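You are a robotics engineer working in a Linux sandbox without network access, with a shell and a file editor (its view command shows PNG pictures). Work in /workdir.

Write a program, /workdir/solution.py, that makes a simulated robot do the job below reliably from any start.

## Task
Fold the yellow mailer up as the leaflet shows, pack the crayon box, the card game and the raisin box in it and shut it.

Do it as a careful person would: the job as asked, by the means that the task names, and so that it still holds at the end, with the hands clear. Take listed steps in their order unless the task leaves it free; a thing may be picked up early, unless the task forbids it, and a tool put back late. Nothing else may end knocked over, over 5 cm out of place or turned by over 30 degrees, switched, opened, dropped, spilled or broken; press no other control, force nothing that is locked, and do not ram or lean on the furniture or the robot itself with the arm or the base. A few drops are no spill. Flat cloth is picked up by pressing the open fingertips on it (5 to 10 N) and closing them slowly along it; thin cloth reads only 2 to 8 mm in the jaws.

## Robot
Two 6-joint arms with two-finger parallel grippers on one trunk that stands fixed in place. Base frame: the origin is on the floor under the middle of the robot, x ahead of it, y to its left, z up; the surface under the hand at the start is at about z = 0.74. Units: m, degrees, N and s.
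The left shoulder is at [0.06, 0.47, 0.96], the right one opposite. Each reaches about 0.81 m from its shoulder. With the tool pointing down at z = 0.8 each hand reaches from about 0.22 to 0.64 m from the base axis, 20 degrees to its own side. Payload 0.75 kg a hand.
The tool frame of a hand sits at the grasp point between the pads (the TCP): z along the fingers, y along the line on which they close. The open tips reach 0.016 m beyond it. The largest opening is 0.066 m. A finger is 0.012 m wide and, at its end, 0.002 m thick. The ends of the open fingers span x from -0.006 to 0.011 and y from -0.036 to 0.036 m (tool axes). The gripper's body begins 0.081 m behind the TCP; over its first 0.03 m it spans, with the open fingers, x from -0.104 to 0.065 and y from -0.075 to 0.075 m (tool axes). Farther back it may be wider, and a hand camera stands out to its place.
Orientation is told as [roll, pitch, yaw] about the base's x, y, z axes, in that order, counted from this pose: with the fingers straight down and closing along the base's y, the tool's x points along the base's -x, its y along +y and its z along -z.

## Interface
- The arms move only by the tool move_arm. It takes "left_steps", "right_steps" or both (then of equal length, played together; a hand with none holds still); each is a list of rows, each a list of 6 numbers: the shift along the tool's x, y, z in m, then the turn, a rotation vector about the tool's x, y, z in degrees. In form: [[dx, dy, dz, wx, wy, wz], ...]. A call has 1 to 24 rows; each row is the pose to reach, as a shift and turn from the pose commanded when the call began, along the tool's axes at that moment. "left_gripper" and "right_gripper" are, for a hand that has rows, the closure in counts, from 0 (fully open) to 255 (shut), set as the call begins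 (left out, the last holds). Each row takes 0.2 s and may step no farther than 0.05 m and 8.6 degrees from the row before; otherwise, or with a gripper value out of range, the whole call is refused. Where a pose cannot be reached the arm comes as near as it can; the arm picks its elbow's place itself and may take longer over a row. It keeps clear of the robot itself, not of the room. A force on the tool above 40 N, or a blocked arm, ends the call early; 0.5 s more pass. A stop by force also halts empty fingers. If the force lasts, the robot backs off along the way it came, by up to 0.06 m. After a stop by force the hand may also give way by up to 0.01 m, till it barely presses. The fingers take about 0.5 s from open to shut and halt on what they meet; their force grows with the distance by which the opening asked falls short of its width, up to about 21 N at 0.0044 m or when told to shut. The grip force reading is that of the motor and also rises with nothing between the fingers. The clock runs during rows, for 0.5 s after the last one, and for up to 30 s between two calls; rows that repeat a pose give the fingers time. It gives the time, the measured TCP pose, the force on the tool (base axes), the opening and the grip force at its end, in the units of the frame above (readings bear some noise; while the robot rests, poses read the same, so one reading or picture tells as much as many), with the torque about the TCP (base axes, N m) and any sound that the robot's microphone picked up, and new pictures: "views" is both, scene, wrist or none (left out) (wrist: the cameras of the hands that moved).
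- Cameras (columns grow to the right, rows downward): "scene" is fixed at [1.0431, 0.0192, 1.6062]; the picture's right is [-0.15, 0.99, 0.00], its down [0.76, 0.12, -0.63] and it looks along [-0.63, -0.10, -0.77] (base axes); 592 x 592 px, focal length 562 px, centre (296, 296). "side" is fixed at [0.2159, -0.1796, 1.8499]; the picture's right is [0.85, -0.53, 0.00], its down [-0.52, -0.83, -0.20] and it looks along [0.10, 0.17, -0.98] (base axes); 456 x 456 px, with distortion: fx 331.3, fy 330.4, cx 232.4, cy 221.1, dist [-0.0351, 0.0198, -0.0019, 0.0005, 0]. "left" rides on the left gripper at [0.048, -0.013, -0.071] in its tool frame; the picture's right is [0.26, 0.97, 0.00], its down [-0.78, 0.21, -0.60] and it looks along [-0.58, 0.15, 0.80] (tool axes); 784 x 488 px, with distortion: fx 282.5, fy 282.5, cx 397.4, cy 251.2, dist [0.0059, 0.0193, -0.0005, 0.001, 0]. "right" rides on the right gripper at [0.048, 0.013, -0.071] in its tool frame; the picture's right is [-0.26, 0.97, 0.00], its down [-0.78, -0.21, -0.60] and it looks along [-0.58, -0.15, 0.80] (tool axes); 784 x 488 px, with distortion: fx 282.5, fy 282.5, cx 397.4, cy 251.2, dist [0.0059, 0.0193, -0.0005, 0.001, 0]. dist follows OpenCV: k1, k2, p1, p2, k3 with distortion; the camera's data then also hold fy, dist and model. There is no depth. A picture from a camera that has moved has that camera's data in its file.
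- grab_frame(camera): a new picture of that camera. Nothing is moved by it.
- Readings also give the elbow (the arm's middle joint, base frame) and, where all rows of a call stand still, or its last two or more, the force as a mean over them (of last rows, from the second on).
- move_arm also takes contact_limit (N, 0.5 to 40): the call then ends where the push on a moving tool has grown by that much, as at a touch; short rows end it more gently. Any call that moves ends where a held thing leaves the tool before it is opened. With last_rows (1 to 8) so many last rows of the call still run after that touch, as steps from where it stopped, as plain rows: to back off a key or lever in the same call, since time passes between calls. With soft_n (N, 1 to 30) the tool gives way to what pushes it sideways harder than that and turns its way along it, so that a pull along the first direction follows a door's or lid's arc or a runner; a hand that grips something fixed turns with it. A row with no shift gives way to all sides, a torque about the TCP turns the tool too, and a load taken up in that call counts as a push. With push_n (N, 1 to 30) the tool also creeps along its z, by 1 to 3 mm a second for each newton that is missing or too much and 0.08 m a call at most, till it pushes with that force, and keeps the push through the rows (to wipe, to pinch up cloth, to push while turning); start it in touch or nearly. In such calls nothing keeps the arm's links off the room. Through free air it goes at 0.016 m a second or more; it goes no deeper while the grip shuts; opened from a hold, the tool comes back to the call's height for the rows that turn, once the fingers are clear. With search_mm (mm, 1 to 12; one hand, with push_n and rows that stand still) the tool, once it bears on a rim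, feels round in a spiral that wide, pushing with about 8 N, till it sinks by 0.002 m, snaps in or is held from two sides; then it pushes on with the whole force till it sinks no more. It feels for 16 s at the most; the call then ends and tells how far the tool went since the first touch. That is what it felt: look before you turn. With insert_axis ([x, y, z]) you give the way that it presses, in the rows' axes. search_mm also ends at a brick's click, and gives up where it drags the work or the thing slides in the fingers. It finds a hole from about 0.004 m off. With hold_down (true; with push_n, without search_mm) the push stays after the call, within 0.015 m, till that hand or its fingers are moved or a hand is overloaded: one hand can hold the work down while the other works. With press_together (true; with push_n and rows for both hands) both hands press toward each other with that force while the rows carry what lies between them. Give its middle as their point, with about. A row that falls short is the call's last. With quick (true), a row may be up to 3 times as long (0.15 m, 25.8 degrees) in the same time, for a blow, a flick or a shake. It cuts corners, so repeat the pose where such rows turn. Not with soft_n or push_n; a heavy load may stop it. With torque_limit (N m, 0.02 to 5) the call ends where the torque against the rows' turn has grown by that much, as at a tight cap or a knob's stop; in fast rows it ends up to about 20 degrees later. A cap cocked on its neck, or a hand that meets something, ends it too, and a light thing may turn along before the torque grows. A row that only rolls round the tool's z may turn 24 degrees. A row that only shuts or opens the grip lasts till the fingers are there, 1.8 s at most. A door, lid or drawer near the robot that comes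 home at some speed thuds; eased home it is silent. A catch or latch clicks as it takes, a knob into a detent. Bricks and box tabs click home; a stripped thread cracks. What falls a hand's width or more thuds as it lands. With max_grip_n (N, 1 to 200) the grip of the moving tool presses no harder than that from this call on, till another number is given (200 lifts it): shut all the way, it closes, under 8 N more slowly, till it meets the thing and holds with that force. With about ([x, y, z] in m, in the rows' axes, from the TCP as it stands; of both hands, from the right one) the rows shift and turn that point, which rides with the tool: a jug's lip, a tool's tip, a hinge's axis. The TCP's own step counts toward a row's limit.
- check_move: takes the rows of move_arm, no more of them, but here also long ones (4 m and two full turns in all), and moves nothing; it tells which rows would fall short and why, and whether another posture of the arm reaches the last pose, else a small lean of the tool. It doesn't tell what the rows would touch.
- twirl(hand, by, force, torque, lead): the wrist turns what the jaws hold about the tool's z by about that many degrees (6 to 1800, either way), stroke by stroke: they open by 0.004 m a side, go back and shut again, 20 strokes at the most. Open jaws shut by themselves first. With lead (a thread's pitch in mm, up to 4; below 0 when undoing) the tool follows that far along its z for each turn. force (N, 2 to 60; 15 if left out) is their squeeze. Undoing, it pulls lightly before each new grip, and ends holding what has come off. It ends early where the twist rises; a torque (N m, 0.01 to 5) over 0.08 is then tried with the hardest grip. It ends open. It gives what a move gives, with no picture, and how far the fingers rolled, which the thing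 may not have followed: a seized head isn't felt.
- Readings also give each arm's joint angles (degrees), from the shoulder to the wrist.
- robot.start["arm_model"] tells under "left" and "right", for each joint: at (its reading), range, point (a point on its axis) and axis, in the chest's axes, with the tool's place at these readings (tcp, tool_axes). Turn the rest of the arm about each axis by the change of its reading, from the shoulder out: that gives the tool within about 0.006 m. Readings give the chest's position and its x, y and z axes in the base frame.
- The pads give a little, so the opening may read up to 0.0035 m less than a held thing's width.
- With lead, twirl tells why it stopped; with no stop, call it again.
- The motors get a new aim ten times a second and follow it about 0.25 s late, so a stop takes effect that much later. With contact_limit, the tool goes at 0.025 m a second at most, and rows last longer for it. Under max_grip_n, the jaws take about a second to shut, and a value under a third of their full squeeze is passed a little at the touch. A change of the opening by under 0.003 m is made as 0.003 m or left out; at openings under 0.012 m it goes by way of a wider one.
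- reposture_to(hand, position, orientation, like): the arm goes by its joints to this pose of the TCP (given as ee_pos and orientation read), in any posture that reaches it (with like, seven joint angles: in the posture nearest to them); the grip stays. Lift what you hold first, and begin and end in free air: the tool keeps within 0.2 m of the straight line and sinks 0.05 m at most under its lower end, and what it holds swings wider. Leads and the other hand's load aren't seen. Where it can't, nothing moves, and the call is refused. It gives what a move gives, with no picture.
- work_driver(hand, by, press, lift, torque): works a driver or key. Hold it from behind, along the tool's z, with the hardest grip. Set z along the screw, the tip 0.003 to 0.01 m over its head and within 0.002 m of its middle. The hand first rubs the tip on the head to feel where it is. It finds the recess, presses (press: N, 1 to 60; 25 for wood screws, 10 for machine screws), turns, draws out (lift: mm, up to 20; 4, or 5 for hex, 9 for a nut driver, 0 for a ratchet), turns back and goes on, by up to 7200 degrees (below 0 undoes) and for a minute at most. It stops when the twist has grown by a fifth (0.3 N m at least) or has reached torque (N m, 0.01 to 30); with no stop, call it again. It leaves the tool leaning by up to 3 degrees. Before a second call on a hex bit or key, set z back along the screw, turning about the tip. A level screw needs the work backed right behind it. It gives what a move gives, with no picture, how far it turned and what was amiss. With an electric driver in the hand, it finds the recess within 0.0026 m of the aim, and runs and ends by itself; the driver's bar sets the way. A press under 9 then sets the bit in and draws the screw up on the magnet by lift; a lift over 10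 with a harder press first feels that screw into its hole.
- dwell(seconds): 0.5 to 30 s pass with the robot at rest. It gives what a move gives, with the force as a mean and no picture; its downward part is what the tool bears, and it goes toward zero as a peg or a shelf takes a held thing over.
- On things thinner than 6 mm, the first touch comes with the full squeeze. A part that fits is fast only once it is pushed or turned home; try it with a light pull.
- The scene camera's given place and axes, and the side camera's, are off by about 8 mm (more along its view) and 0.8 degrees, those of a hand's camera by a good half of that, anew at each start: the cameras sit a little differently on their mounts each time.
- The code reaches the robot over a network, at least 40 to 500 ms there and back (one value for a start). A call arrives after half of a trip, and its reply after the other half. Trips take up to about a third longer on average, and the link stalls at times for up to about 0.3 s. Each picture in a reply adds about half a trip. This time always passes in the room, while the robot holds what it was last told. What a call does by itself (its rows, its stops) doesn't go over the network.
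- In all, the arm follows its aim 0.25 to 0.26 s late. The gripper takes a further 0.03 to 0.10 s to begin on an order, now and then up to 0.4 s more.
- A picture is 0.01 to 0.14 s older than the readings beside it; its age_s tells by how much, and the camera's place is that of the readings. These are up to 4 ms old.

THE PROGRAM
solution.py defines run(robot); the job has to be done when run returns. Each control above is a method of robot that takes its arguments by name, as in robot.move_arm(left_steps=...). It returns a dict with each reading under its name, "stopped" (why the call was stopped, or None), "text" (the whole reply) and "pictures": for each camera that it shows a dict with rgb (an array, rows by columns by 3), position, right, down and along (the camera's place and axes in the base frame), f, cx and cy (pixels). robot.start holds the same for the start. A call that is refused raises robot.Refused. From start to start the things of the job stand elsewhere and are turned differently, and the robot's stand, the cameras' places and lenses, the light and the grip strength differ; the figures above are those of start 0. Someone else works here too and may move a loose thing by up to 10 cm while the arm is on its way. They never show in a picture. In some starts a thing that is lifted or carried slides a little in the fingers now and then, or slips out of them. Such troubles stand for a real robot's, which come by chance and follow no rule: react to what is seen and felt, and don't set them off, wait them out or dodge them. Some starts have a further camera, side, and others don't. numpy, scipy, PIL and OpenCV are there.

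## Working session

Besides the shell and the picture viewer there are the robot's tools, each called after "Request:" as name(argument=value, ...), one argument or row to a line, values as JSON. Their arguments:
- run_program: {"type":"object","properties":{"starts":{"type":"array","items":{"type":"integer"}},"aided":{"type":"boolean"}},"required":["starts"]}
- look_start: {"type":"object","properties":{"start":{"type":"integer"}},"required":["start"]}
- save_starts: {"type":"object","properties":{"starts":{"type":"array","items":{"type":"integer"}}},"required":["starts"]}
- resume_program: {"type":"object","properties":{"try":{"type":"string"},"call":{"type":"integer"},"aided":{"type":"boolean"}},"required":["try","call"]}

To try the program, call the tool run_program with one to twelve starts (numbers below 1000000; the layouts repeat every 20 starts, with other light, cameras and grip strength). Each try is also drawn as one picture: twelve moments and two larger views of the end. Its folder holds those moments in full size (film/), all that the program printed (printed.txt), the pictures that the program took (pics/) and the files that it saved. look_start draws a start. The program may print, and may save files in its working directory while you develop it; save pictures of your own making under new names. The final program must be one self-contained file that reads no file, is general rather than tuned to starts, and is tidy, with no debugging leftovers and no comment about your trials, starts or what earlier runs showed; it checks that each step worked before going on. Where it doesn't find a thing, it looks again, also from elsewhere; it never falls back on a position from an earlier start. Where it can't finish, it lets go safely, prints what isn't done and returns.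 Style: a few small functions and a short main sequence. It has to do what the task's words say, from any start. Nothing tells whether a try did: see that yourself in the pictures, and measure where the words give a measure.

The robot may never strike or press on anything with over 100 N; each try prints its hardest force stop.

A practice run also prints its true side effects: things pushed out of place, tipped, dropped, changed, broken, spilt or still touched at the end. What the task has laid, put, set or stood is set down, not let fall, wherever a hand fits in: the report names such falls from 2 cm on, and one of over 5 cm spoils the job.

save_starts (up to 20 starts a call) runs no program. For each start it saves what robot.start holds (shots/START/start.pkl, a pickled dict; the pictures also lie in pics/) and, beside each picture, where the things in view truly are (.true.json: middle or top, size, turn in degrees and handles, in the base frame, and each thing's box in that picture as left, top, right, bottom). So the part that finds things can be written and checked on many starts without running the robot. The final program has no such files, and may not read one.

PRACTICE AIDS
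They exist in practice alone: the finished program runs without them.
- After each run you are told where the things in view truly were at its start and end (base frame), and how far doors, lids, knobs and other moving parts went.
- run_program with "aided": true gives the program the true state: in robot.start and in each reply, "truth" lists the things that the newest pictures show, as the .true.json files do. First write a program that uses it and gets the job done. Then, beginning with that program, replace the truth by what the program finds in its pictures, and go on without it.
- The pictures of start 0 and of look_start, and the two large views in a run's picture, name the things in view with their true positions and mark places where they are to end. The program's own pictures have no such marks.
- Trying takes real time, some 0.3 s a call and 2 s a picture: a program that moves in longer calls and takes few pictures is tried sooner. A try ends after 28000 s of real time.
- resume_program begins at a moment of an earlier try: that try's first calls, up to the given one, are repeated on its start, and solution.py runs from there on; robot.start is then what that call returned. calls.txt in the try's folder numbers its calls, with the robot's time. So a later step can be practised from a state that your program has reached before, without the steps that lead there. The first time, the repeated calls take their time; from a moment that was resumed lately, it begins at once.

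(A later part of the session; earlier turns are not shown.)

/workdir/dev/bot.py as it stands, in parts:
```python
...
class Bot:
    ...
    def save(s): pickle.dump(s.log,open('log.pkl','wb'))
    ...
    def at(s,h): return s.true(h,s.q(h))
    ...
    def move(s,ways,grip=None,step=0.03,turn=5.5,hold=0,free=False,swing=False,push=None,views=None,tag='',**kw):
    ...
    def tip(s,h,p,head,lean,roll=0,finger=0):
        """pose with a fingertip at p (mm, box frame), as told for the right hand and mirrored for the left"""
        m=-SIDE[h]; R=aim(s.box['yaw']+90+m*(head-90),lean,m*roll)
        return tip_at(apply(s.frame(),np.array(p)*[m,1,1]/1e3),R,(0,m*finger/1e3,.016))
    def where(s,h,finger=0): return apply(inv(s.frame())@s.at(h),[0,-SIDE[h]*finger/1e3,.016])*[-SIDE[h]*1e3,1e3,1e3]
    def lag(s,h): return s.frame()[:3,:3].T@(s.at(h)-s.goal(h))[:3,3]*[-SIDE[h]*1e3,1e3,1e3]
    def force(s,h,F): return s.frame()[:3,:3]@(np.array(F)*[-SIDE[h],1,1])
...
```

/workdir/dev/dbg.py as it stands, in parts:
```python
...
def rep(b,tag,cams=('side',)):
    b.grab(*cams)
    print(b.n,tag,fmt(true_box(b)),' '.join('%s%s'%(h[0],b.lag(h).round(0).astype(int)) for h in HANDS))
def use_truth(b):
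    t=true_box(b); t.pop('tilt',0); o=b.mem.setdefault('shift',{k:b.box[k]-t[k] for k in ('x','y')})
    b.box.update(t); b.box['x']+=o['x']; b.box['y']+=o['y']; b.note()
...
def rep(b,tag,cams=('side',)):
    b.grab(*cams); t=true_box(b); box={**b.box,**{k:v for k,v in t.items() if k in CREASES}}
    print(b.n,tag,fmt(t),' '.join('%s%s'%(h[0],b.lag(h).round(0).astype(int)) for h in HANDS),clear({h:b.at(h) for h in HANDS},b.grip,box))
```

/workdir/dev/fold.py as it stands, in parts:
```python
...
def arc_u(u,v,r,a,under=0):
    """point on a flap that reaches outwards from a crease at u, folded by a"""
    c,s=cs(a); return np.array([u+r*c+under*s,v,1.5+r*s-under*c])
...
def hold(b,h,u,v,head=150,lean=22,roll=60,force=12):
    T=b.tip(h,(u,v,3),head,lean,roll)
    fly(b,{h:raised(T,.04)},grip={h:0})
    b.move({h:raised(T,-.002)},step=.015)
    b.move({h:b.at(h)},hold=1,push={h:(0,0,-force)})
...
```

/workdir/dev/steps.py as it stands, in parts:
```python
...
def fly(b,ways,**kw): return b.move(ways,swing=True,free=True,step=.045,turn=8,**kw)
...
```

View /workdir/v/a.png

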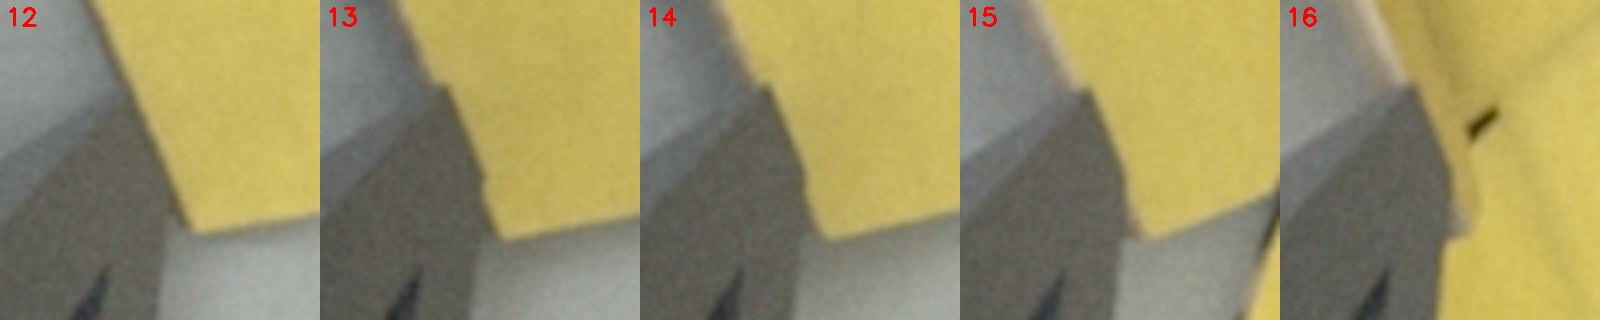

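```bash
cd /workdir/dev; ls; cat kin.py; cat bot.py
```

```text
010_start2.seen
010_start3.seen
an.py
avg.npy
bot.py
dbg.py
e1.py
e2.py
ex.py
find.py
fits.pkl
fold.py
kin.py
last
lib.py
mk
mont
steps.py
t.py
t2.py
t3.py
t4.py
t5.py
vis.py
vis0.py
import numpy as np, cv2, pickle, os
from scipy.spatial.transform import Rotation as Rot
np.set_printoptions(precision=4,suppress=True,linewidth=170)
HANDS=('left','right')
SIDE={'left':1.0,'right':-1.0}
DOWN=np.diag([-1.0,1.0,-1.0])
def rot(axis,deg):
    a=np.radians(deg); c,s=np.cos(a),np.sin(a)
    if axis=='x': return np.array([[1,0,0],[0,c,-s],[0,s,c]])
    if axis=='y': return np.array([[c,0,s],[0,1,0],[-s,0,c]])
    return np.array([[c,-s,0],[s,c,0],[0,0,1]])
def pose(p,R=None):
    T=np.eye(4); T[:3,3]=p
    if R is not None: T[:3,:3]=R
    return T
def inv(T): return pose(-T[:3,:3].T@T[:3,3],T[:3,:3].T)
def apply(T,P): return np.asarray(P,float)@T[:3,:3].T+T[:3,3]
def rotvec(R): return Rot.from_matrix(R).as_rotvec(degrees=True)
def from_rpy(o): return Rot.from_euler('xyz',o,degrees=True).as_matrix()@DOWN
def to_rpy(R): return Rot.from_matrix(R@DOWN).as_euler('xyz',degrees=True)
def read_pose(r,h): return pose(r[h+'_ee_pos'],from_rpy(r[h+'_orientation']))
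def read_q(r,h):
    q=r[h+'_joint angles']; s=SIDE[h]
    return np.array([-s*q[0],q[1],q[3],-s*q[4],q[5],-s*q[6]])
WRIST_TO_TCP=0.1997
TOOL=np.array([[0,0,1.],[0,1,0],[-1,0,0]])
def fk(h,q,chain=False):
    S=np.array([0.06,0.47*SIDE[h],0.96])
    R1=rot('z',q[0]); R2=R1@rot('y',q[1]); E=S+R2@[0.06,0,0.3]
    R3=R2@rot('y',q[2]-90); W=E+R3@[0.3,0,0]
    R4=R3@rot('x',q[3]); R5=R4@rot('y',q[4]); R6=R5@rot('x',q[5])
    T=pose(W+R6[:,0]*WRIST_TO_TCP,R6@TOOL)
    if chain: return T,[S,S,E,W,W,W],[R1[:,2],R1[:,1],R1[:,1],R3[:,0],R4[:,1],R5[:,0]]
    return T
def jac(h,q):
    T,P,A=fk(h,q,True)
    return np.array([np.r_[np.cross(a,T[:3,3]-p),a] for p,a in zip(P,A)]).T
LIM=np.array([[-175,175],[-104,70],[2,178],[-175,175],[-105,126],[-175,175]])
def ik(h,T):
    S=np.array([0.06,0.47*SIDE[h],0.96]); d=T[:3,3]-T[:3,2]*WRIST_TO_TCP-S
    r=np.hypot(d[0],d[1]); L=np.linalg.norm(d); a=np.hypot(.06,.3); b=0.3
    if L>a+b-1e-4: return None
    up=np.arctan2(r,d[2])-np.arccos((a*a+L*L-b*b)/(2*a*L))
    bend=np.pi-np.arccos((a*a+b*b-L*L)/(2*a*b)); off=np.arctan2(.06,.3)
    q=np.degrees([np.arctan2(d[1],d[0]),up-off,bend+off])
    M=(rot('z',q[0])@rot('y',q[1]+q[2]-90)).T@T[:3,:3]@TOOL.T
    return np.r_[q,np.degrees([np.arctan2(M[1,0],-M[2,0]),np.arccos(np.clip(M[0,0],-1,1)),np.arctan2(M[0,1],M[0,2])])]
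def reachable(h,T,m=3):
    q=ik(h,T)
    return q is not None and np.all(q>LIM[:,0]+m) and np.all(q<LIM[:,1]-m) and q[2]>22
def lerp(A,B,t):
    w=rotvec(A[:3,:3].T@B[:3,:3])
    return pose(A[:3,3]+t*(B[:3,3]-A[:3,3]),A[:3,:3]@Rot.from_rotvec(w*t,degrees=True).as_matrix())
def aim(head,lean,roll=0.0):
    """tool leaning by lean from straight down so that the tip leads towards azimuth head; roll 0 has the fingers side by side, hand camera underneath"""
    return rot('z',head)@rot('y',-lean)@DOWN@rot('z',roll)
def ik_near(h,T,q0):
    q=ik(h,T)
    if q is None: return None
    alt=q+[0,0,0,180,-2*q[4],180]; best=None
    for c in (q,alt):
        c=c.copy(); c[[3,5]]=q0[[3,5]]+(c[[3,5]]-q0[[3,5]]+180)%360-180
        if best is None or np.abs(c-q0).sum()<np.abs(best-q0).sum(): best=c
    return best
def path_ok(h,poses,q0,m=2):
    for T in poses:
        q=ik_near(h,T,q0)
        if q is None or np.any(q<LIM[:,0]+m) or np.any(q>LIM[:,1]-m) or np.abs(q-q0).max()>40: return False
        q0=q
    return True
PLAY=np.array([0.12,0.83,0.45,0.33,0.28,0.35])
SAG=np.array([0,0.24,-0.22,1.3,0.6,9.0])
def sag(h,q):
    T,P,A=fk(h,q,True); S,E,W=P[0],P[2],P[3]; G=W+T[:3,2]*0.08
    loads=[((S+E)/2,7.8,2),((E+W)/2,5.9,4),(G,8.8,6),(G-T[:3,0]*0.06,1.5,6)]
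    return SAG*np.array([sum(np.cross(p-P[j],[0,0,-w])@A[j] for p,w,n in loads if j<n) for j in range(6)])
def tip_at(p,R,off=(0,0,0.016)): return pose(np.asarray(p)-R@np.asarray(off),R)
def counts(w): return int(np.clip(round(255*(1-w/0.066)),0,255))
STIFF=np.array([50,265,227,10,37,10.])
STIFF=np.array([50,265,227,10,37,10.])
class Trouble(Exception): pass
class Bot:
    KEEP=('n','cmd','want','bias','dirn','grip','cal','box','mem','load')
    def __init__(s,robot,resume=None):
        s.robot=robot; s.r=robot.start; s.log=[]; s.n=0; s.cal=new_cal(); s.box=None; s.mem={}
        s.cmd={h:pose(np.array(s.r[h+'_ee_pos'])+[0,0,0.003],DOWN) for h in HANDS}
        s.want={h:s.q(h) for h in HANDS}
        s.bias={h:np.array([0,-0.75,0.5,-0.2*SIDE[h],0.55,0.2*SIDE[h]]) for h in HANDS}
        s.dirn={h:np.zeros(6) for h in HANDS}; s.load={h:np.zeros(3) for h in HANDS}
        s.grip={h:0.066 for h in HANDS}
        if resume:
            s.log=[x for x in pickle.load(open('/workdir/runs/%s/log.pkl'%resume[0],'rb')) if x['n']<=resume[1]][-1:]
            for k in s.KEEP: setattr(s,k,copy.deepcopy(s.log[-1][k]))
            s.r={**s.log[-1]['r'],**s.r}
    def call(s,name,**kw):
        r=getattr(s.robot,name)(**kw); s.n+=1; s.r={**s.r,**r}
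        return r
    def note(s,tag=''):
        r={k:v for k,v in s.r.items() if k not in('text','arm_model')}
        if s.log and s.log[-1]['n']==s.n: s.log.pop()
        s.log.append(dict(copy.deepcopy({k:getattr(s,k) for k in s.KEEP}),tag=tag,r=r))
    def save(s): pickle.dump(s.log,open('log.pkl','wb'))
    def q(s,h): return read_joints(s.r,h)
    def true(s,h,q): return fk(h,q+s.cal[h][6:])
    def at(s,h): return s.true(h,s.q(h))
    def goal(s,h): return s.true(h,s.want[h])
    def solve(s,h,T,near=None):
        off=s.cal[h][6:]; q=ik(h,T) if near is None else ik_near(h,T,near+off)
        if q is None or np.any(q-off<LIM[:,0]+2) or np.any(q-off>LIM[:,1]-2): raise Trouble('the %s hand cannot reach %s %s'%(h,T[:3,3],q))
        return q-off
    def leg(s,h,q,T,t,swing):
        if swing: return q+(s.solve(h,T)-q)*t[:,None]
        A=s.true(h,q); out=[]
        for k in t: q=s.solve(h,lerp(A,T,k),q); out.append(q)
        return np.array(out)
    def move(s,ways,grip=None,step=0.03,turn=5.5,hold=0,free=False,swing=False,push=None,views=None,tag='',**kw):
        ways={h:(w if isinstance(w,list) else [w]) for h,w in ways.items()}; path={h:[s.want[h]] for h in ways}
        for i in range(max([len(w) for w in ways.values()],default=0)):
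            to={h:w[min(i,len(w)-1)] for h,w in ways.items()}
            n=max(span(s.true(h,path[h][-1]),to[h],step,turn) for h in ways)
            for h in ways: path[h]+=list(s.leg(h,path[h][-1],to[h],np.arange(1,n+1)/n,swing))
        rows={h:[] for h in ways}; dirs={h:[] for h in ways}
        for h in ways:
            path[h]+=path[h][-1:]*hold; d=s.dirn[h]; F0=s.load[h]; F1=s.load[h]=np.array((push or {}).get(h,(0,0,0)),float)
            if np.abs(np.diff(path[h],axis=0)).max()>40: raise Trouble('the %s wrist would flip'%h)
            if free: path[h][0]=s.q(h)
            for k,(p,q) in enumerate(zip(path[h],path[h][1:])):
                d=np.clip(d+(q-p)/0.08,-1,1); F=F0+(F1-F0)*min(1,(k+1)/2)
                give=np.degrees(jac(h,q).T@np.r_[F,np.cross(fk(h,q)[:3,2]*.016,F)]/STIFF)
                d=np.where(np.abs(q-p)<.02,np.clip(d+give/.08,-1,1),d)
                rows[h].append(fk(h,q-s.bias[h]-sag(h,q)+PLAY*d+give)); dirs[h].append(d)
        N=max([len(r) for r in rows.values()],default=1+hold)
        for h in grip or {}: rows.setdefault(h,[s.cmd[h]]*N)
        todo=[]; last=s.cmd
        for k in range(N):
            n=max(span(last[h],rows[h][k],.049,8.5) for h in rows)
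            todo+=[({h:lerp(last[h],rows[h][k],(j+1)/n) for h in rows},k) for j in range(n)]; last=todo[-1][0]
        for i in range(0,len(todo),24):
            a=dict(kw); part=todo[i:i+24]; end=i+24>=len(todo)
            for h in rows:
                a[h+'_steps']=[[float(x) for x in np.r_[D[:3,3],rotvec(D[:3,:3])]] for D in (inv(s.cmd[h])@T[h] for T,_ in part)]
                if i==0 and h in (grip or {}): s.grip[h]=grip[h]; a[h+'_gripper']=counts(grip[h])
            if views and end: a['views']=views
            r=s.call('move_arm',**a); T,k=part[-1]; s.cmd.update(T)
            for h in ways: s.want[h]=path[h][k+1]; s.dirn[h]=dirs[h][k]
            if 'short' in r['text'] or r['stopped']: print('TEXT',s.n,r['stopped'],[l for l in r['text'].split('\n') if 'short' in l])
            if r['stopped'] or 'short' in r['text']:
                for h in rows: s.cmd[h]=read_pose(s.r,h); s.want[h]=s.q(h)
                s.note(tag); raise Trouble('a move was stopped: %s'%r['stopped'])
            if free and end:
                for h in ways: s.bias[h]=s.bias[h]+0.6*np.clip(s.q(h)-s.want[h],-1,1)*(np.abs(s.dirn[h])>.99)
            s.note(tag)
        return r
    def grab(s,*cams):
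        out=[]
        for c in cams: out+=views_of({**s.r,**s.call('grab_frame',camera=c)}); s.note()
        return out
    def frame(s): return pose([s.box['x'],s.box['y'],s.box['z']-.0015],rot('z',s.box['yaw']))
    def tip(s,h,p,head,lean,roll=0,finger=0):
        """pose with a fingertip at p (mm, box frame), as told for the right hand and mirrored for the left"""
        m=-SIDE[h]; R=aim(s.box['yaw']+90+m*(head-90),lean,m*roll)
        return tip_at(apply(s.frame(),np.array(p)*[m,1,1]/1e3),R,(0,m*finger/1e3,.016))
    def where(s,h,finger=0): return apply(inv(s.frame())@s.at(h),[0,-SIDE[h]*finger/1e3,.016])*[-SIDE[h]*1e3,1e3,1e3]
    def lag(s,h): return s.frame()[:3,:3].T@(s.at(h)-s.goal(h))[:3,3]*[-SIDE[h]*1e3,1e3,1e3]
    def force(s,h,F): return s.frame()[:3,:3]@(np.array(F)*[-SIDE[h],1,1])
def span(A,B,step,turn): return max(1,int(np.ceil(max(np.linalg.norm(A[:3,3]-B[:3,3])/step,np.linalg.norm(rotvec(A[:3,:3].T@B[:3,:3]))/turn)-1e-6)))
def read_joints(r,h):
    q=read_q(r,h); p=ik_near(h,read_pose(r,h),q)
    return q if p is None or np.abs(p-q).max()>1.5 else p
```

```bash
cd /workdir/dev; cat vis.py; cat find.py
```

```text
from scipy.ndimage import map_coordinates
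TABLE=0.74
def mirror(P): return P+[(-u,v) for u,v in P[::-1]]
def panels():
    ear=[(94.8,59),(143,59),(147,63),(147,103),(122,117.5),(94.8,119)]
    out={'base':(None,(0,0),(0,1),mirror([(98.3,-56.5),(98.3,56.5)])),
         'front':('base',(0,-56.5),(0,-1),mirror([(4,-111.5),(9,-115),(11,-121),(94.8,-121),(94.8,-56.5)])),
         'back':('base',(0,56.5),(0,1),mirror([(94.8,56.5),(94.8,121.7)])),
         'lid':('back',(0,121.7),(0,1),mirror([(88,121.7),(88,231)])),
         'tuck':('lid',(0,231),(0,1),mirror([(82,231),(82,266),(80.5,275),(76,283.5),(68,288),(60,289.4)]))}
    for h,s in (('left',-1),('right',1)):
        for name,parent,u,outline in (
            ('front ear','front',94.8,[(u,-v) for u,v in ear]),('back ear','back',94.8,ear),
            ('wing','lid',87,[(87,125),(96.5,126.2),(109.5,132),(123,144),(142.5,170),(142.5,204.2),(87,224.3)]),
            ('outer','base',98.3,[(98.3,-57.5),(163.4,-57.5),(163.4,57.5),(98.3,57.5)]),
            ('top',h+' outer',163.4,[(163.4,-53.5),(170,-53.5),(170,53.5),(163.4,53.5)]),
            ('inner',h+' top',170,[(170,-53.5),(232.8,-50.5),(232.8,50.5),(170,53.5)])):
            out[h+' '+name]=(parent,(s*u,0),(s,0),[(s*u,v) for u,v in outline])
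    return out
PANELS=panels(); CREASES=list(PANELS)[1:]
def outline_points():
    rows=[]; label=np.full((600,600),-1,'i2')
    for i,(_,_,_,P) in enumerate(PANELS.values()):
        P=np.array(P,float); cv2.fillPoly(label,[np.round(P+300).astype('i4')],i)
        sense=np.sign(cv2.contourArea(P.astype('f4'),True))
        for a,b in zip(P,np.roll(P,-1,0)):
            L=np.linalg.norm(b-a); t=(b-a)/max(L,1e-9)
            rows+=[np.r_[i,(a+t*s)/1e3,0,sense*t[1],-sense*t[0],0] for s in np.arange(3,L-2,4)]
    rows=np.array(rows)
    return rows[:,0].astype(int),rows[:,1:4],rows[:,4:],label
EDGE_PANEL,EDGE_POINT,EDGE_OUT,LABEL=outline_points()
def screw(axis,point,deg):
    R=Rot.from_rotvec(np.asarray(axis)*deg,degrees=True).as_matrix()
    return pose(point-R@point,R)
def frames(box):
    """mid-plane frame and crease of each panel"""
    F={'base':pose([box['x'],box['y'],box['z']],rot('z',box['yaw']))}; axes={}
    for n in CREASES:
        parent,p,d,_=PANELS[n]; a=np.array([d[1],-d[0],0.]); p=np.r_[p,0]/1e3
        F[n]=F[parent]@screw(a,p,box[n]); axes[n]=(F[parent][:3,:3]@a,apply(F[parent],p))
    return F,axes
def chain(n): return [] if n=='base' else chain(PANELS[n][0])+[n]
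CARRIES={c:np.array([c in chain(n) for n in PANELS]) for c in CREASES}
class View:
    def __init__(s,name,pic,q=None):
        s.name,s.q=name,q; s.K=np.array([[pic['f'],0,pic['cx']-.5],[0,pic.get('fy',pic['f']),pic['cy']-.5],[0,0,1]])
        s.rgb=cv2.undistort(np.ascontiguousarray(pic['rgb']),s.K,np.array(pic.get('dist',[0]*5),float))
        U,_,V=np.linalg.svd(np.array([pic['right'],pic['down'],pic['along']]).T); s.told=pose(pic['position'],U@V)
        f=cv2.GaussianBlur(s.rgb.astype('f4'),(0,0),.7); s.yellow=np.minimum(f[...,0],f[...,1])-f[...,2]; s.light=f.sum(-1)
    def place(s,cal):
        x=cal[s.name]; C=s.told@pose(x[:3]/1e3,Rot.from_rotvec(x[3:6],degrees=True).as_matrix())
        s.C=C if s.q is None else fk(s.name,s.q+x[6:])@inv(fk(s.name,s.q))@C
    def project(s,P):
        Q=apply(inv(s.C),P)@s.K.T
        return Q[...,:2]/np.maximum(Q[...,2:],1e-4)
    def rays(s,px): return np.c_[px,np.ones(len(px))]@np.linalg.inv(s.K).T@s.C[:3,:3].T
    def sample(s,im,px): return map_coordinates(im,[px[...,1],px[...,0]],order=1)
def hits(view,F,px):
    """whether the rays through these pixels meet the card"""
    D=view.rays(px); hit=np.zeros(len(px),bool)
    for i,T in enumerate(F.values()):
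        o=apply(inv(T),view.C[:3,3]); d=D@T[:3,:3]; t=-o[2]/(d[:,2]+1e-12)
        uv=np.clip(np.round((o[:2]+t[:,None]*d[:,:2])*1e3+300),0,599).astype(int)
        hit|=(t>0)&(LABEL[uv[:,1],uv[:,0]]==i)
    return hit
def edges(view,F,reach):
    """silhouette points of the model and how far off the yellow ends in the picture"""
    T=np.array(list(F.values()))[EDGE_PANEL]; R=T[:,:3,:3]; up=R[:,:,2]
    P=np.einsum('nij,nj->ni',R,EDGE_POINT)+T[:,:3,3]; out=np.einsum('nij,nj->ni',R,EDGE_OUT)
    m=np.cross(np.cross(up,out),P-view.C[:3,3]); m*=np.sign((m*out).sum(1))[:,None]/np.linalg.norm(m,axis=1)[:,None]
    P=P+up*.0015*np.sign((m*up).sum(1))[:,None]; p=view.project(P); H,W=view.light.shape
    n=m@view.C[:3,:2]; n/=np.linalg.norm(n,axis=1)[:,None]; gain=((view.project(P+m*1e-3)-p)*n).sum(1)
    i=np.flatnonzero((apply(inv(view.C),P)[:,2]>.03)&(p>5).all(1)&(p<[W-5,H-5]).all(1))
    i=i[~hits(view,F,p[i]+3*n[i])&~hits(view,F,p[i]+(3+reach*gain[i,None]/2)*n[i])]
    L=np.clip(reach*gain[i],2.5,40); s=np.arange(-44,44.1,.5)[None if reach>5 else slice(56,121)].ravel()
    G=p[i,None]+s[None,:,None]*n[i,None]; y=view.sample(view.yellow,G); b=view.sample(view.light,G)
    g=(y[:,5:-9]-y[:,9:-5])*((y[:,:-14]>.17*(b[:,:-14]+30))&(y[:,14:]<.12*(b[:,14:]+30))&(b[:,14:]>.55*b[:,:-14]))
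    s=s[7:-7]; k=np.argmax(g*np.exp(-.5*(s/L[:,None])**2)*(np.abs(s)<1.5*L[:,None]),1); j=np.arange(len(i))
    w=np.maximum(y[:,5:-9]-y[:,9:-5],0)**2*(np.abs(s-s[k,None])<1.6)
    ok=(g[j,k]>8)&(np.abs(s[k])<1.5*L); d=(w*s).sum(1)/(w.sum(1)+1e-9); i=i[ok]
    return P[i],m[i],d[ok]/gain[i],gain[i],EDGE_PANEL[i]
CAL_SD={'hand':np.array([4,4,4,.5,.5,.5,.5,.3,.3,1.5,1.5,1.5]),'fixed':np.array([8,8,12,.8,.8,.8])}
def lever(P,m,axis,point): return np.cross(axis,P-point).__mul__(m).sum(1)*17.453
def fit(views,box,sd,cal,tune=(),reaches=(20,12,8,5,3,3),info=None):
    """Gauss-Newton fit of the box entries named in sd, and of the cameras named in tune, to the yellow outline (mm, degrees)"""
    keys=list(sd); box=dict(box); unit=np.array([1e-3 if k in tuple('xyz') else 1 for k in keys])
    at={c:len(keys)+sum(len(cal[k]) for k in tune[:i]) for i,c in enumerate(tune)}
    prior=np.concatenate([[sd[k] for k in keys]]+[CAL_SD['hand' if c in HANDS else 'fixed'] for c in tune])**-2.0
    x=np.concatenate([np.zeros(len(keys))]+[cal[c] for c in tune]); start=np.array([box[k] for k in keys])
    for reach in reaches:
        F,axes=frames(box); A=np.diag(prior); g=-prior*x; seen=[]
        for v in views:
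            v.place(cal); P,m,d,gain,panel=edges(v,F,reach); J=np.zeros((len(P),len(x)))
            for j,k in enumerate(keys):
                J[:,j]=m[:,'xyz'.index(k)] if k in tuple('xyz') else lever(P,m,[0,0,1],F['base'][:3,3]) if k=='yaw' else lever(P,m,*axes[k])*CARRIES[k][panel]
            own=-np.column_stack([m@v.C[:3,:3]]+[lever(P,m,a,v.C[:3,3]) for a in v.C[:3,:3].T])
            if v.name in tune:
                j=at[v.name]; J[:,j:j+6]=own
                if v.q is not None: J[:,j+6:j+12]=-np.column_stack([lever(P,m,a,p) for p,a in zip(*fk(v.name,v.q,True)[1:])])
            noise=np.hypot(np.hypot(.6/gain,.6),reach/6); w=.2/noise**2/(1+(d/(1.5*noise))**2)
            B=own.T@(own*w[:,None])+np.diag(np.array([.4]*3+[.08]*3)**-2); X=J.T@(own*w[:,None])@np.linalg.inv(B)
            A+=J.T@(J*w[:,None])-X@(own.T@(J*w[:,None])); g+=J.T@(w*d)-X@(own.T@(w*d)); seen.append((d,panel,P,m,gain))
        x=x+np.linalg.solve(A,g); box.update(zip(keys,start+x[:len(keys)]*unit))
        for c in tune: cal[c]=x[at[c]:at[c]+len(cal[c])]
    if info is not None: info.update(seen=seen,sd=np.sqrt(np.diag(np.linalg.inv(A))))
    return box
def flat(x,y,yaw): return dict({c:0.0 for c in CREASES},x=x,y=y,z=TABLE+.0015,yaw=yaw)
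def new_cal(): return {'left':np.zeros(12),'right':np.zeros(12),'scene':np.zeros(6),'side':np.zeros(6)}
def views_of(r): return [View(c,p,read_joints(r,c) if c in HANDS else None) for c,p in r['pictures'].items()]
def draw(v,box,cal,reach=3):
    v.place(cal); F,_=frames(box); im=v.rgb.copy()
    for n,T in F.items():
        P=apply(T,np.c_[np.array(PANELS[n][3])/1e3,np.zeros(len(PANELS[n][3]))])
        if (apply(inv(v.C),P)[:,2]>.02).all(): cv2.polylines(im,[np.round(v.project(P)*8).astype('i4')],True,(0,0,255),1,cv2.LINE_AA,3)
    P,m,d,gain,_=edges(v,F,reach)
    for p in v.project(P+m*d[:,None]/1e3): im[int(np.clip(p[1]+.5,0,im.shape[0]-1)),int(np.clip(p[0]+.5,0,im.shape[1]-1))]=(255,0,0)
    return im
GRID=0.005
GX,GY=np.meshgrid(np.arange(-.1,.9,GRID),np.arange(-.7,.7,GRID),indexing='ij')
def from_above(view,cal,height):
    """pixels of the table grid at this height, and which of them lie in the picture"""
    view.place(cal); P=np.stack([GX,GY,0*GX+height],-1); px=view.project(P)
    return px,(apply(inv(view.C),P)[...,2]>.03)&(view.sample(view.light,px)>10)
def find_blank(views,cal):
    votes=np.zeros(GX.shape,'f4'); seen=np.zeros(GX.shape,'f4')
    for v in views:
        px,ok=from_above(v,cal,TABLE+.003); y=v.sample(v.yellow,px); b=v.sample(v.light,px); card=ok&(y>.17*(b+30))
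        if card.sum()<50: continue
        bare=ok&~card&(b>.9*np.median(b[card])); votes+=card*1.-bare; seen+=card|bare
    votes/=np.maximum(seen,1); a=np.arange(-62,63)*GRID*1e3; P=np.stack(np.meshgrid(a,a,indexing='ij'),-1); best=(-1,)
    for yaw in range(-180,180,4):
        uv=np.clip(np.round(P@rot('z',yaw)[:2,:2]+300),0,599).astype(int); shape=(LABEL[uv[...,1],uv[...,0]]>=0).astype('f4')
        score=cv2.filter2D(votes,-1,2*shape-cv2.dilate(shape,np.ones((9,9))),borderType=cv2.BORDER_CONSTANT)/shape.sum()
        k=np.unravel_index(score.argmax(),score.shape); best=max(best,(score[k],GX[k],GY[k],yaw))
    return flat(*best[1:]) if best[0]>.3 else None
```

```bash
cd /workdir/dev; cat dbg.py; cat steps.py; cat fold.py; cat e1.py; cat mk; cat lib.py; cat last; cat mont
```

```text
import copy
def truth(r): return {x['name'].replace('yellow mailer ',''):x for x in (r.get('truth') or [])}
SHORT={'front':'front wall','back':'back wall','lid':'lid','tuck':'tuck flap'}
for _h in HANDS:
    SHORT.update({_h+' '+a:_h+' '+b for a,b in (('front ear','front ear'),('back ear','back ear'),('wing','lid wing'),('outer','outer wall'),('top','wall top'),('inner','inner wall'))})
def abbr(n): return ''.join(w[0] for w in n.split()).upper() if ' ' in n else n
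def true_box(b):
    T=truth(b.r); out={n:T[k]['now'] for n,k in SHORT.items() if k in T}
    if 'yellow mailer' in T: m=T['yellow mailer']; out.update(x=m['centre'][0],y=m['centre'][1],yaw=m['yaw'],tilt=m['tilt'])
    return out
def fmt(t): return ' '.join('%s=%.0f'%(abbr(n),t[n]) for n in CREASES if abs(t.get(n,0))>.6)+' | %.0f %.0f %.0f t%s'%(t.get('x',0)*1e3,t.get('y',0)*1e3,t.get('yaw',0),t.get('tilt',''))
def rep(b,tag,cams=('side',)):
    b.grab(*cams)
    print(b.n,tag,fmt(true_box(b)),' '.join('%s%s'%(h[0],b.lag(h).round(0).astype(int)) for h in HANDS))
def use_truth(b):
    t=true_box(b); t.pop('tilt',0); o=b.mem.setdefault('shift',{k:b.box[k]-t[k] for k in ('x','y')})
    b.box.update(t); b.box['x']+=o['x']; b.box['y']+=o['y']; b.note()
from scipy.spatial import cKDTree
def _box(x,y,z,d=8):
    g=np.stack(np.meshgrid(*[np.linspace(a,b,max(2,int((b-a)/d)+1)) for a,b in (x,y,z)]),-1).reshape(-1,3)
    return g[(np.isclose(g,[x[0],y[0],z[0]])|np.isclose(g,[x[1],y[1],z[1]])).any(1)]
def hand_parts(h,w):
    w=w*500; f=[]
    for z in np.arange(-14,-81,-6):
        a=min(6+.38*(16-z),27); t=min(2+.31*(16-z),24)
        f+=[(x,s*(w+y),z) for x in np.linspace(-a,a,6) for y in (0,t/2,t) for s in (1,-1)]
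    P={'fing':np.array(f),'rail':_box((-35,35),(-75,75),(-111,-81)),'d405':_box((-104,-35),(-23,23),(-125,-81)),
       'cam':_box((32,65),(-13*SIDE[h]-15,-13*SIDE[h]+15),(-95,-64)),'wrist':_box((-35,35),(-35,35),(-235,-111),12)}
    return {k:v/1e3 for k,v in P.items()}
_G=np.argwhere(LABEL[::4,::4]>=0)[:,::-1]*4; _GL=LABEL[_G[:,1],_G[:,0]]
def clear(poses,grips,box,lim=10):
    F,_=frames(box); C=np.zeros((len(_G),3))
    for i,T in enumerate(F.values()): C[_GL==i]=apply(T,np.c_[(_G[_GL==i]-300)/1e3,np.zeros((_GL==i).sum())])
    tree=cKDTree(C); names=list(PANELS); out=[]; W={h:{k:apply(T,v) for k,v in hand_parts(h,grips[h]).items()} for h,T in poses.items()}
    for h in W:
        for k,P in W[h].items():
            d,i=tree.query(P); j=d.argmin()
            if d[j]*1e3<lim and (k!='fing' or d[j]<.004): out.append('%s.%s~%s:%.0f'%(h[0],k,abbr(names[_GL[i[j]]]),d[j]*1e3))
            if k!='fing' and P[:,2].min()<.765: out.append('%s.%s~table:%.0f'%(h[0],k,P[:,2].min()*1e3-740))
            d=np.hypot(np.maximum(P[:,0]-.175,0),np.maximum(P[:,2]-.833,0)).min()*1e3
            if d<lim: out.append('%s.%s~plate:%.0f'%(h[0],k,d))
            d=(P[:,2]-.75-np.clip(P[:,0]-.56,-1,.3)*.9)[P[:,0]>.55]
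            if len(d) and d.min()<.01: out.append('%s.%s~board'%(h[0],k))
    if len(W)==2:
        d=cKDTree(np.vstack(list(W['left'].values()))).query(np.vstack(list(W['right'].values())))[0].min()*1e3
        if d<30: out.append('hands:%.0f'%d)
    return ' '.join(out)
def rep(b,tag,cams=('side',)):
    b.grab(*cams); t=true_box(b); box={**b.box,**{k:v for k,v in t.items() if k in CREASES}}
    print(b.n,tag,fmt(t),' '.join('%s%s'%(h[0],b.lag(h).round(0).astype(int)) for h in HANDS),clear({h:b.at(h) for h in HANDS},b.grip,box))
def side_pose(h,x,y,z,head,lean,roll):
    """a pose told for the right hand, mirrored for the left"""
    m=-SIDE[h]; return pose([x,m*y,z],aim(m*head,lean,m*roll))
LOOK=(.33,-.2,.92,80,25,75)
SURVEY=[(.33,-.25,.95,85,28,-30),(.42,-.14,.84,110,40,0),(.30,-.14,.84,30,10,-100),(.42,-.17,.85,120,45,90),(.30,-.15,.84,85,30,90),
        (.29,-.15,.87,10,20,-20),(.36,-.14,.84,60,5,130),LOOK]
def both(spec): return {h:side_pose(h,*spec) for h in HANDS}
def fly(b,ways,**kw): return b.move(ways,swing=True,free=True,step=.045,turn=8,**kw)
def survey(b):
    views=[]
    for spec in SURVEY: views+=views_of(fly(b,both(spec),hold=1,views='wrist'))
    fixed=b.grab(*[c for c in ('scene','side') if c in b.robot.start['pictures']])
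    b.box=find_blank(views+fixed,b.cal)
    b.box=fit(views+fixed,b.box,dict(x=20,y=20,z=2,yaw=5),b.cal,HANDS+tuple(v.name for v in fixed),(30,20,12,8,5,3,3))
    b.note()
def look_flat(b):
    views=views_of(fly(b,both(LOOK),hold=1,views='wrist'))
    b.box=fit(views,dict(find_blank(views,b.cal),z=b.box['z']),dict(x=20,y=20,yaw=5),b.cal); b.note()
def shoulder(h): return np.array([.06,.47*SIDE[h],.96])
def pressing(h,p,lean=15):
    d=p-shoulder(h); return tip_at(p,aim(np.degrees(np.arctan2(d[1],d[0])),lean,-90*SIDE[h]))
def wrap(a): return (a+180)%360-180
def raised(T,dz): return pose([0,0,dz])@T
def slide(b,x,y,yaw):
    """drags the flat blank towards this place with a fingertip of each hand"""
    turn=wrap(yaw-b.box['yaw']); A=b.frame(); inner=cv2.erode((LABEL>=0).astype('u1'),np.ones((35,35)))
    uv=np.argwhere(inner[::15,::15])[:,::-1]*15-300; P=np.c_[uv,np.full(len(uv),3)]/1e3
    for part in np.array([1,.75,.5,.3])*min(1,55/max(abs(turn),1)):
        way=[pose(A[:3,3]+t*np.array([x-A[0,3],y-A[1,3],0]),rot('z',b.box['yaw']+t*turn)) for t in np.linspace(0,part,5)]
        Q=np.array([apply(T,P) for T in way]); cost={}
        for h in HANDS:
            far=np.linalg.norm((Q-shoulder(h))[...,:2],axis=-1).max(0)
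            cost[h]=((Q[...,:2]-[.33,.15*SIDE[h]])**2).sum(-1).max(0)+(far>.58)+(Q[...,0].min(0)<.255)+(Q[...,0].max(0)>.48)
        total=cost['left'][:,None]+cost['right']+((Q[:,:,None,1]-Q[:,None,:,1]).min(0)<.17)
        if total.min()<1: break
    else: raise Trouble('the blank is out of reach')
    tracks={h:Q[:,k] for h,k in zip(HANDS,np.unravel_index(total.argmin(),total.shape))}
    ways={h:[pressing(h,p) for p in tracks[h]] for h in HANDS}
    fly(b,{h:raised(ways[h][0],.025) for h in HANDS},grip={h:0 for h in HANDS})
    b.move({h:raised(ways[h][0],-.003) for h in HANDS},step=.012,hold=1)
    print('touch',[((b.at(h)-ways[h][0])[:3,3]*1e3).round(1) for h in HANDS])
    pull={h:tracks[h][-1]-tracks[h][0] for h in HANDS}
    b.move({h:[raised(T,-.001) for T in ways[h][1:]] for h in HANDS},step=.02,hold=1,push={h:1.5*pull[h]/(np.linalg.norm(pull[h])+.005)+[0,0,-4] for h in HANDS})
    print('lag',[((b.at(h)-ways[h][-1])[:3,3]*1e3).round(1) for h in HANDS],'aim',way[-1][:2,3],b.box['yaw']+part*turn)
    b.move({h:[b.at(h),raised(b.at(h),.03)] for h in HANDS},step=.015)
def square(b,x,y):
    for _ in range(8):
        if np.hypot(b.box['x']-x,b.box['y']-y)<.01 and abs(wrap(b.box['yaw']+90))<3: return
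        slide(b,x,y,-90); look_flat(b); print(fmt(b.box),'true',fmt(true_box(b)))
    raise Trouble('the blank would not be squared up')
def other(h): return HANDS[h=='left']
def cs(a): return np.array([np.cos(np.radians(a)),np.sin(np.radians(a))])
def arc_u(u,v,r,a,under=0):
    """point on a flap that reaches outwards from a crease at u, folded by a"""
    c,s=cs(a); return np.array([u+r*c+under*s,v,1.5+r*s-under*c])
def arc_v(sign,u,r,a,under=0):
    v,_,z=arc_u(56.5,0,r,a,under); return np.array([u,sign*v,z])
def hold(b,h,u,v,head=150,lean=22,roll=60,force=12):
    T=b.tip(h,(u,v,3),head,lean,roll)
    fly(b,{h:raised(T,.04)},grip={h:0})
    b.move({h:raised(T,-.002)},step=.015)
    b.move({h:b.at(h)},hold=1,push={h:(0,0,-force)})
def let_go(b,h,dz=.05): b.move({h:[b.at(h),raised(b.at(h),dz)]},step=.02)
GAP=.06
def pry(b,h,point,head,lean,top):
    """lifts a flat flap by the friction of one fingertip on its edge; point(r, a) is r beyond the edge at fold a"""
    at=lambda p:b.tip(h,p,head,lean,90,-GAP*500); inward=lambda a,n:b.force(h,(point(-1,a)-point(0,a))*n)
    fly(b,{h:at(point(9,0)+[0,0,25])},grip={h:GAP})
    b.move({h:at(point(9,0)-[0,0,3.5])},step=.012,hold=1)
    p=b.where(h,-GAP*500); dz=np.array([0,0,p[2]-1.5])
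    b.move({h:at(point(-2,0)+dz)},step=.004,hold=1,push={h:inward(0,3.5)-[0,0,2]})
    off=b.where(h,-GAP*500)-point(0,0); print('pry land',p.round(1),'at',b.where(h,-GAP*500).round(1),'edge',point(0,0))
    b.move({h:[at(point(0,a)+off) for a in np.linspace(0,top,7)[1:]]},step=.006,hold=1,push={h:inward(top/2,3)})
    rep(b,'pried')
    b.move({h:at(point(22,top*.8))},step=.012)
def crease_back(b):
    h='right'; hold(b,'left',30,-20); rep(b,'held')
    pry(b,h,lambda r,a:arc_u(94.8,88,52.2+r,a),180,15,45); rep(b,'off')
    b.move({h:[b.tip(h,(165,92,10),180,45,90),b.tip(h,(150,92,3),180,45,90),b.tip(h,(104,104,3),180,45,90)]},grip={h:0},step=.012); rep(b,'under')
    for ways in (((10,100,180,48),(20,94,180,52),(35,88,180,57)),((50,85,185,61),(65,85,195,65)),((80,85,203,67),(95,85,205,67)),((105,85,205,67),)):
        b.move({h:[b.tip(h,arc_v(1,u,50,a,2.5),head,lean,90) for a,u,head,lean in ways]},step=.012,hold=1); rep(b,'up%d'%ways[-1][0])
    b.move({h:[b.tip(h,arc_v(1,u,50,a,2.5),head,lean,90) for a,u,head,lean in ((80,90,200,67),(60,100,190,62),(45,120,180,58),(35,175,180,55))]},step=.015); rep(b,'out')
def run(robot):
    b=Bot(robot,('011_start16',40))
    try:
        crease_back(b)
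    finally: b.save()
#!/bin/bash
cd /workdir/dev && cat kin.py vis.py find.py bot.py dbg.py steps.py fold.py "$@" > ../solution.py
for f in 'kin vis find bot dbg steps fold'.split(): exec(open('/workdir/dev/%s.py'%f).read())
#!/bin/bash
cd /workdir/runs; d=$(ls -d * | tail -1); echo $d; cat $d/printed.txt | cut -c1-220
#!/usr/bin/env python3
# mont cols scale files...
import sys
from PIL import Image, ImageDraw
c=int(sys.argv[1]); k=float(sys.argv[2]); fs=sys.argv[3:]
ims=[Image.open(f).convert('RGB') for f in fs]; ims=[i.resize((int(i.width*k),int(i.height*k)),Image.LANCZOS) for i in ims]
w=max(i.width for i in ims); h=max(i.height for i in ims)
W=Image.new('RGB',(w*c,h*((len(ims)+c-1)//c)))
for n,(i,f) in enumerate(zip(ims,fs)):
    ImageDraw.Draw(i).text((3,3),f.split('/')[-1],fill=(255,0,0)); W.paste(i,((n%c)*w,(n//c)*h))
W.save('/workdir/v/a.png')
```

```bash
cd /workdir; ls; ls runs v | head -120
```

```text
dev
pics
runs
shots
solution.py
start0
v
runs:
002_start0
003_start4
004_start5
005_start12
005_start8
006_start5
007_start5
008_start5
009_start12
010_start2
010_start3
011_start16
011_start3
012_start3
013_start16
014_start16
015_start16

v:
a.png
o.png
ortho.py
scene0.png
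scene1.png
scene2.png
scene3.png
```

View /workdir/start0/pics/000_side.png

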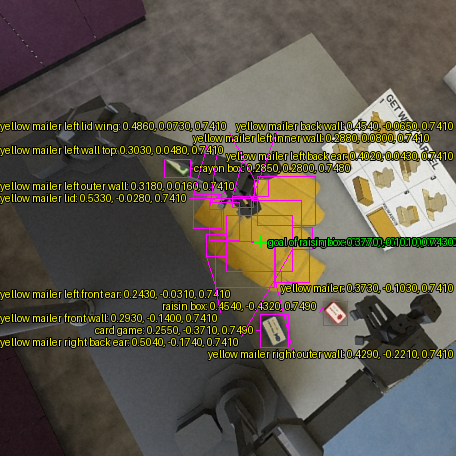

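```bash
cd /workdir/dev; cat > e1.py <<'E'
def pry2(b,h,point,head,lean,top,N,gap=.06,steps=(6,15,30,45),speed=.004):
    f=-gap*500; at=lambda p:b.tip(h,p,head,lean,90,f); inward=lambda a,n:b.force(h,(point(-1,a)-point(0,a))*n)
    fly(b,{h:at(point(9,0)+[0,0,25])},grip={h:gap})
    b.move({h:at(point(9,0)-[0,0,3.5])},step=.012,hold=1)
    p=b.where(h,f); dz=np.array([0,0,p[2]-1.5])
    b.move({h:at(point(-2,0)+dz)},step=.004,hold=1,push={h:inward(0,3.5)-[0,0,3]})
    p1=b.where(h,f)
    b.move({h:b.at(h)},hold=2,push={h:inward(0,N)-[0,0,2]})
    off=b.where(h,f)-point(0,0); print('pry',N,lean,'land',p.round(1),'at',p1.round(1),b.where(h,f).round(1),'edge',point(0,0))
    a0=0
    for a in steps:
        b.move({h:[at(point(0,k)+off) for k in np.linspace(a0,a,3)[1:]]},step=speed,push={h:inward(0,N)}); a0=a
        rep(b,'  a%d %s'%(a,(b.where(h,f)-off).round(1)))
        if b.lag(h)[0]<-12: break
    b.move({h:at(point(22,top*.8))},step=.012)
def run(robot):
    b=Bot(robot,('011_start16',40)); h='right'
    try:
        hold(b,'left',30,-20,force=20); rep(b,'held')
        for N,lean in ((6,45),(10,45),(10,25),(14,35)):
            pry2(b,h,lambda r,a:arc_u(94.8,84,52.2+r,a),180,lean,45,N); rep(b,'off'); use_truth(b)
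            if b.box['right back ear']>12: break
    finally: b.save()
E
./mk e1.py
```

```text
(no output)
```

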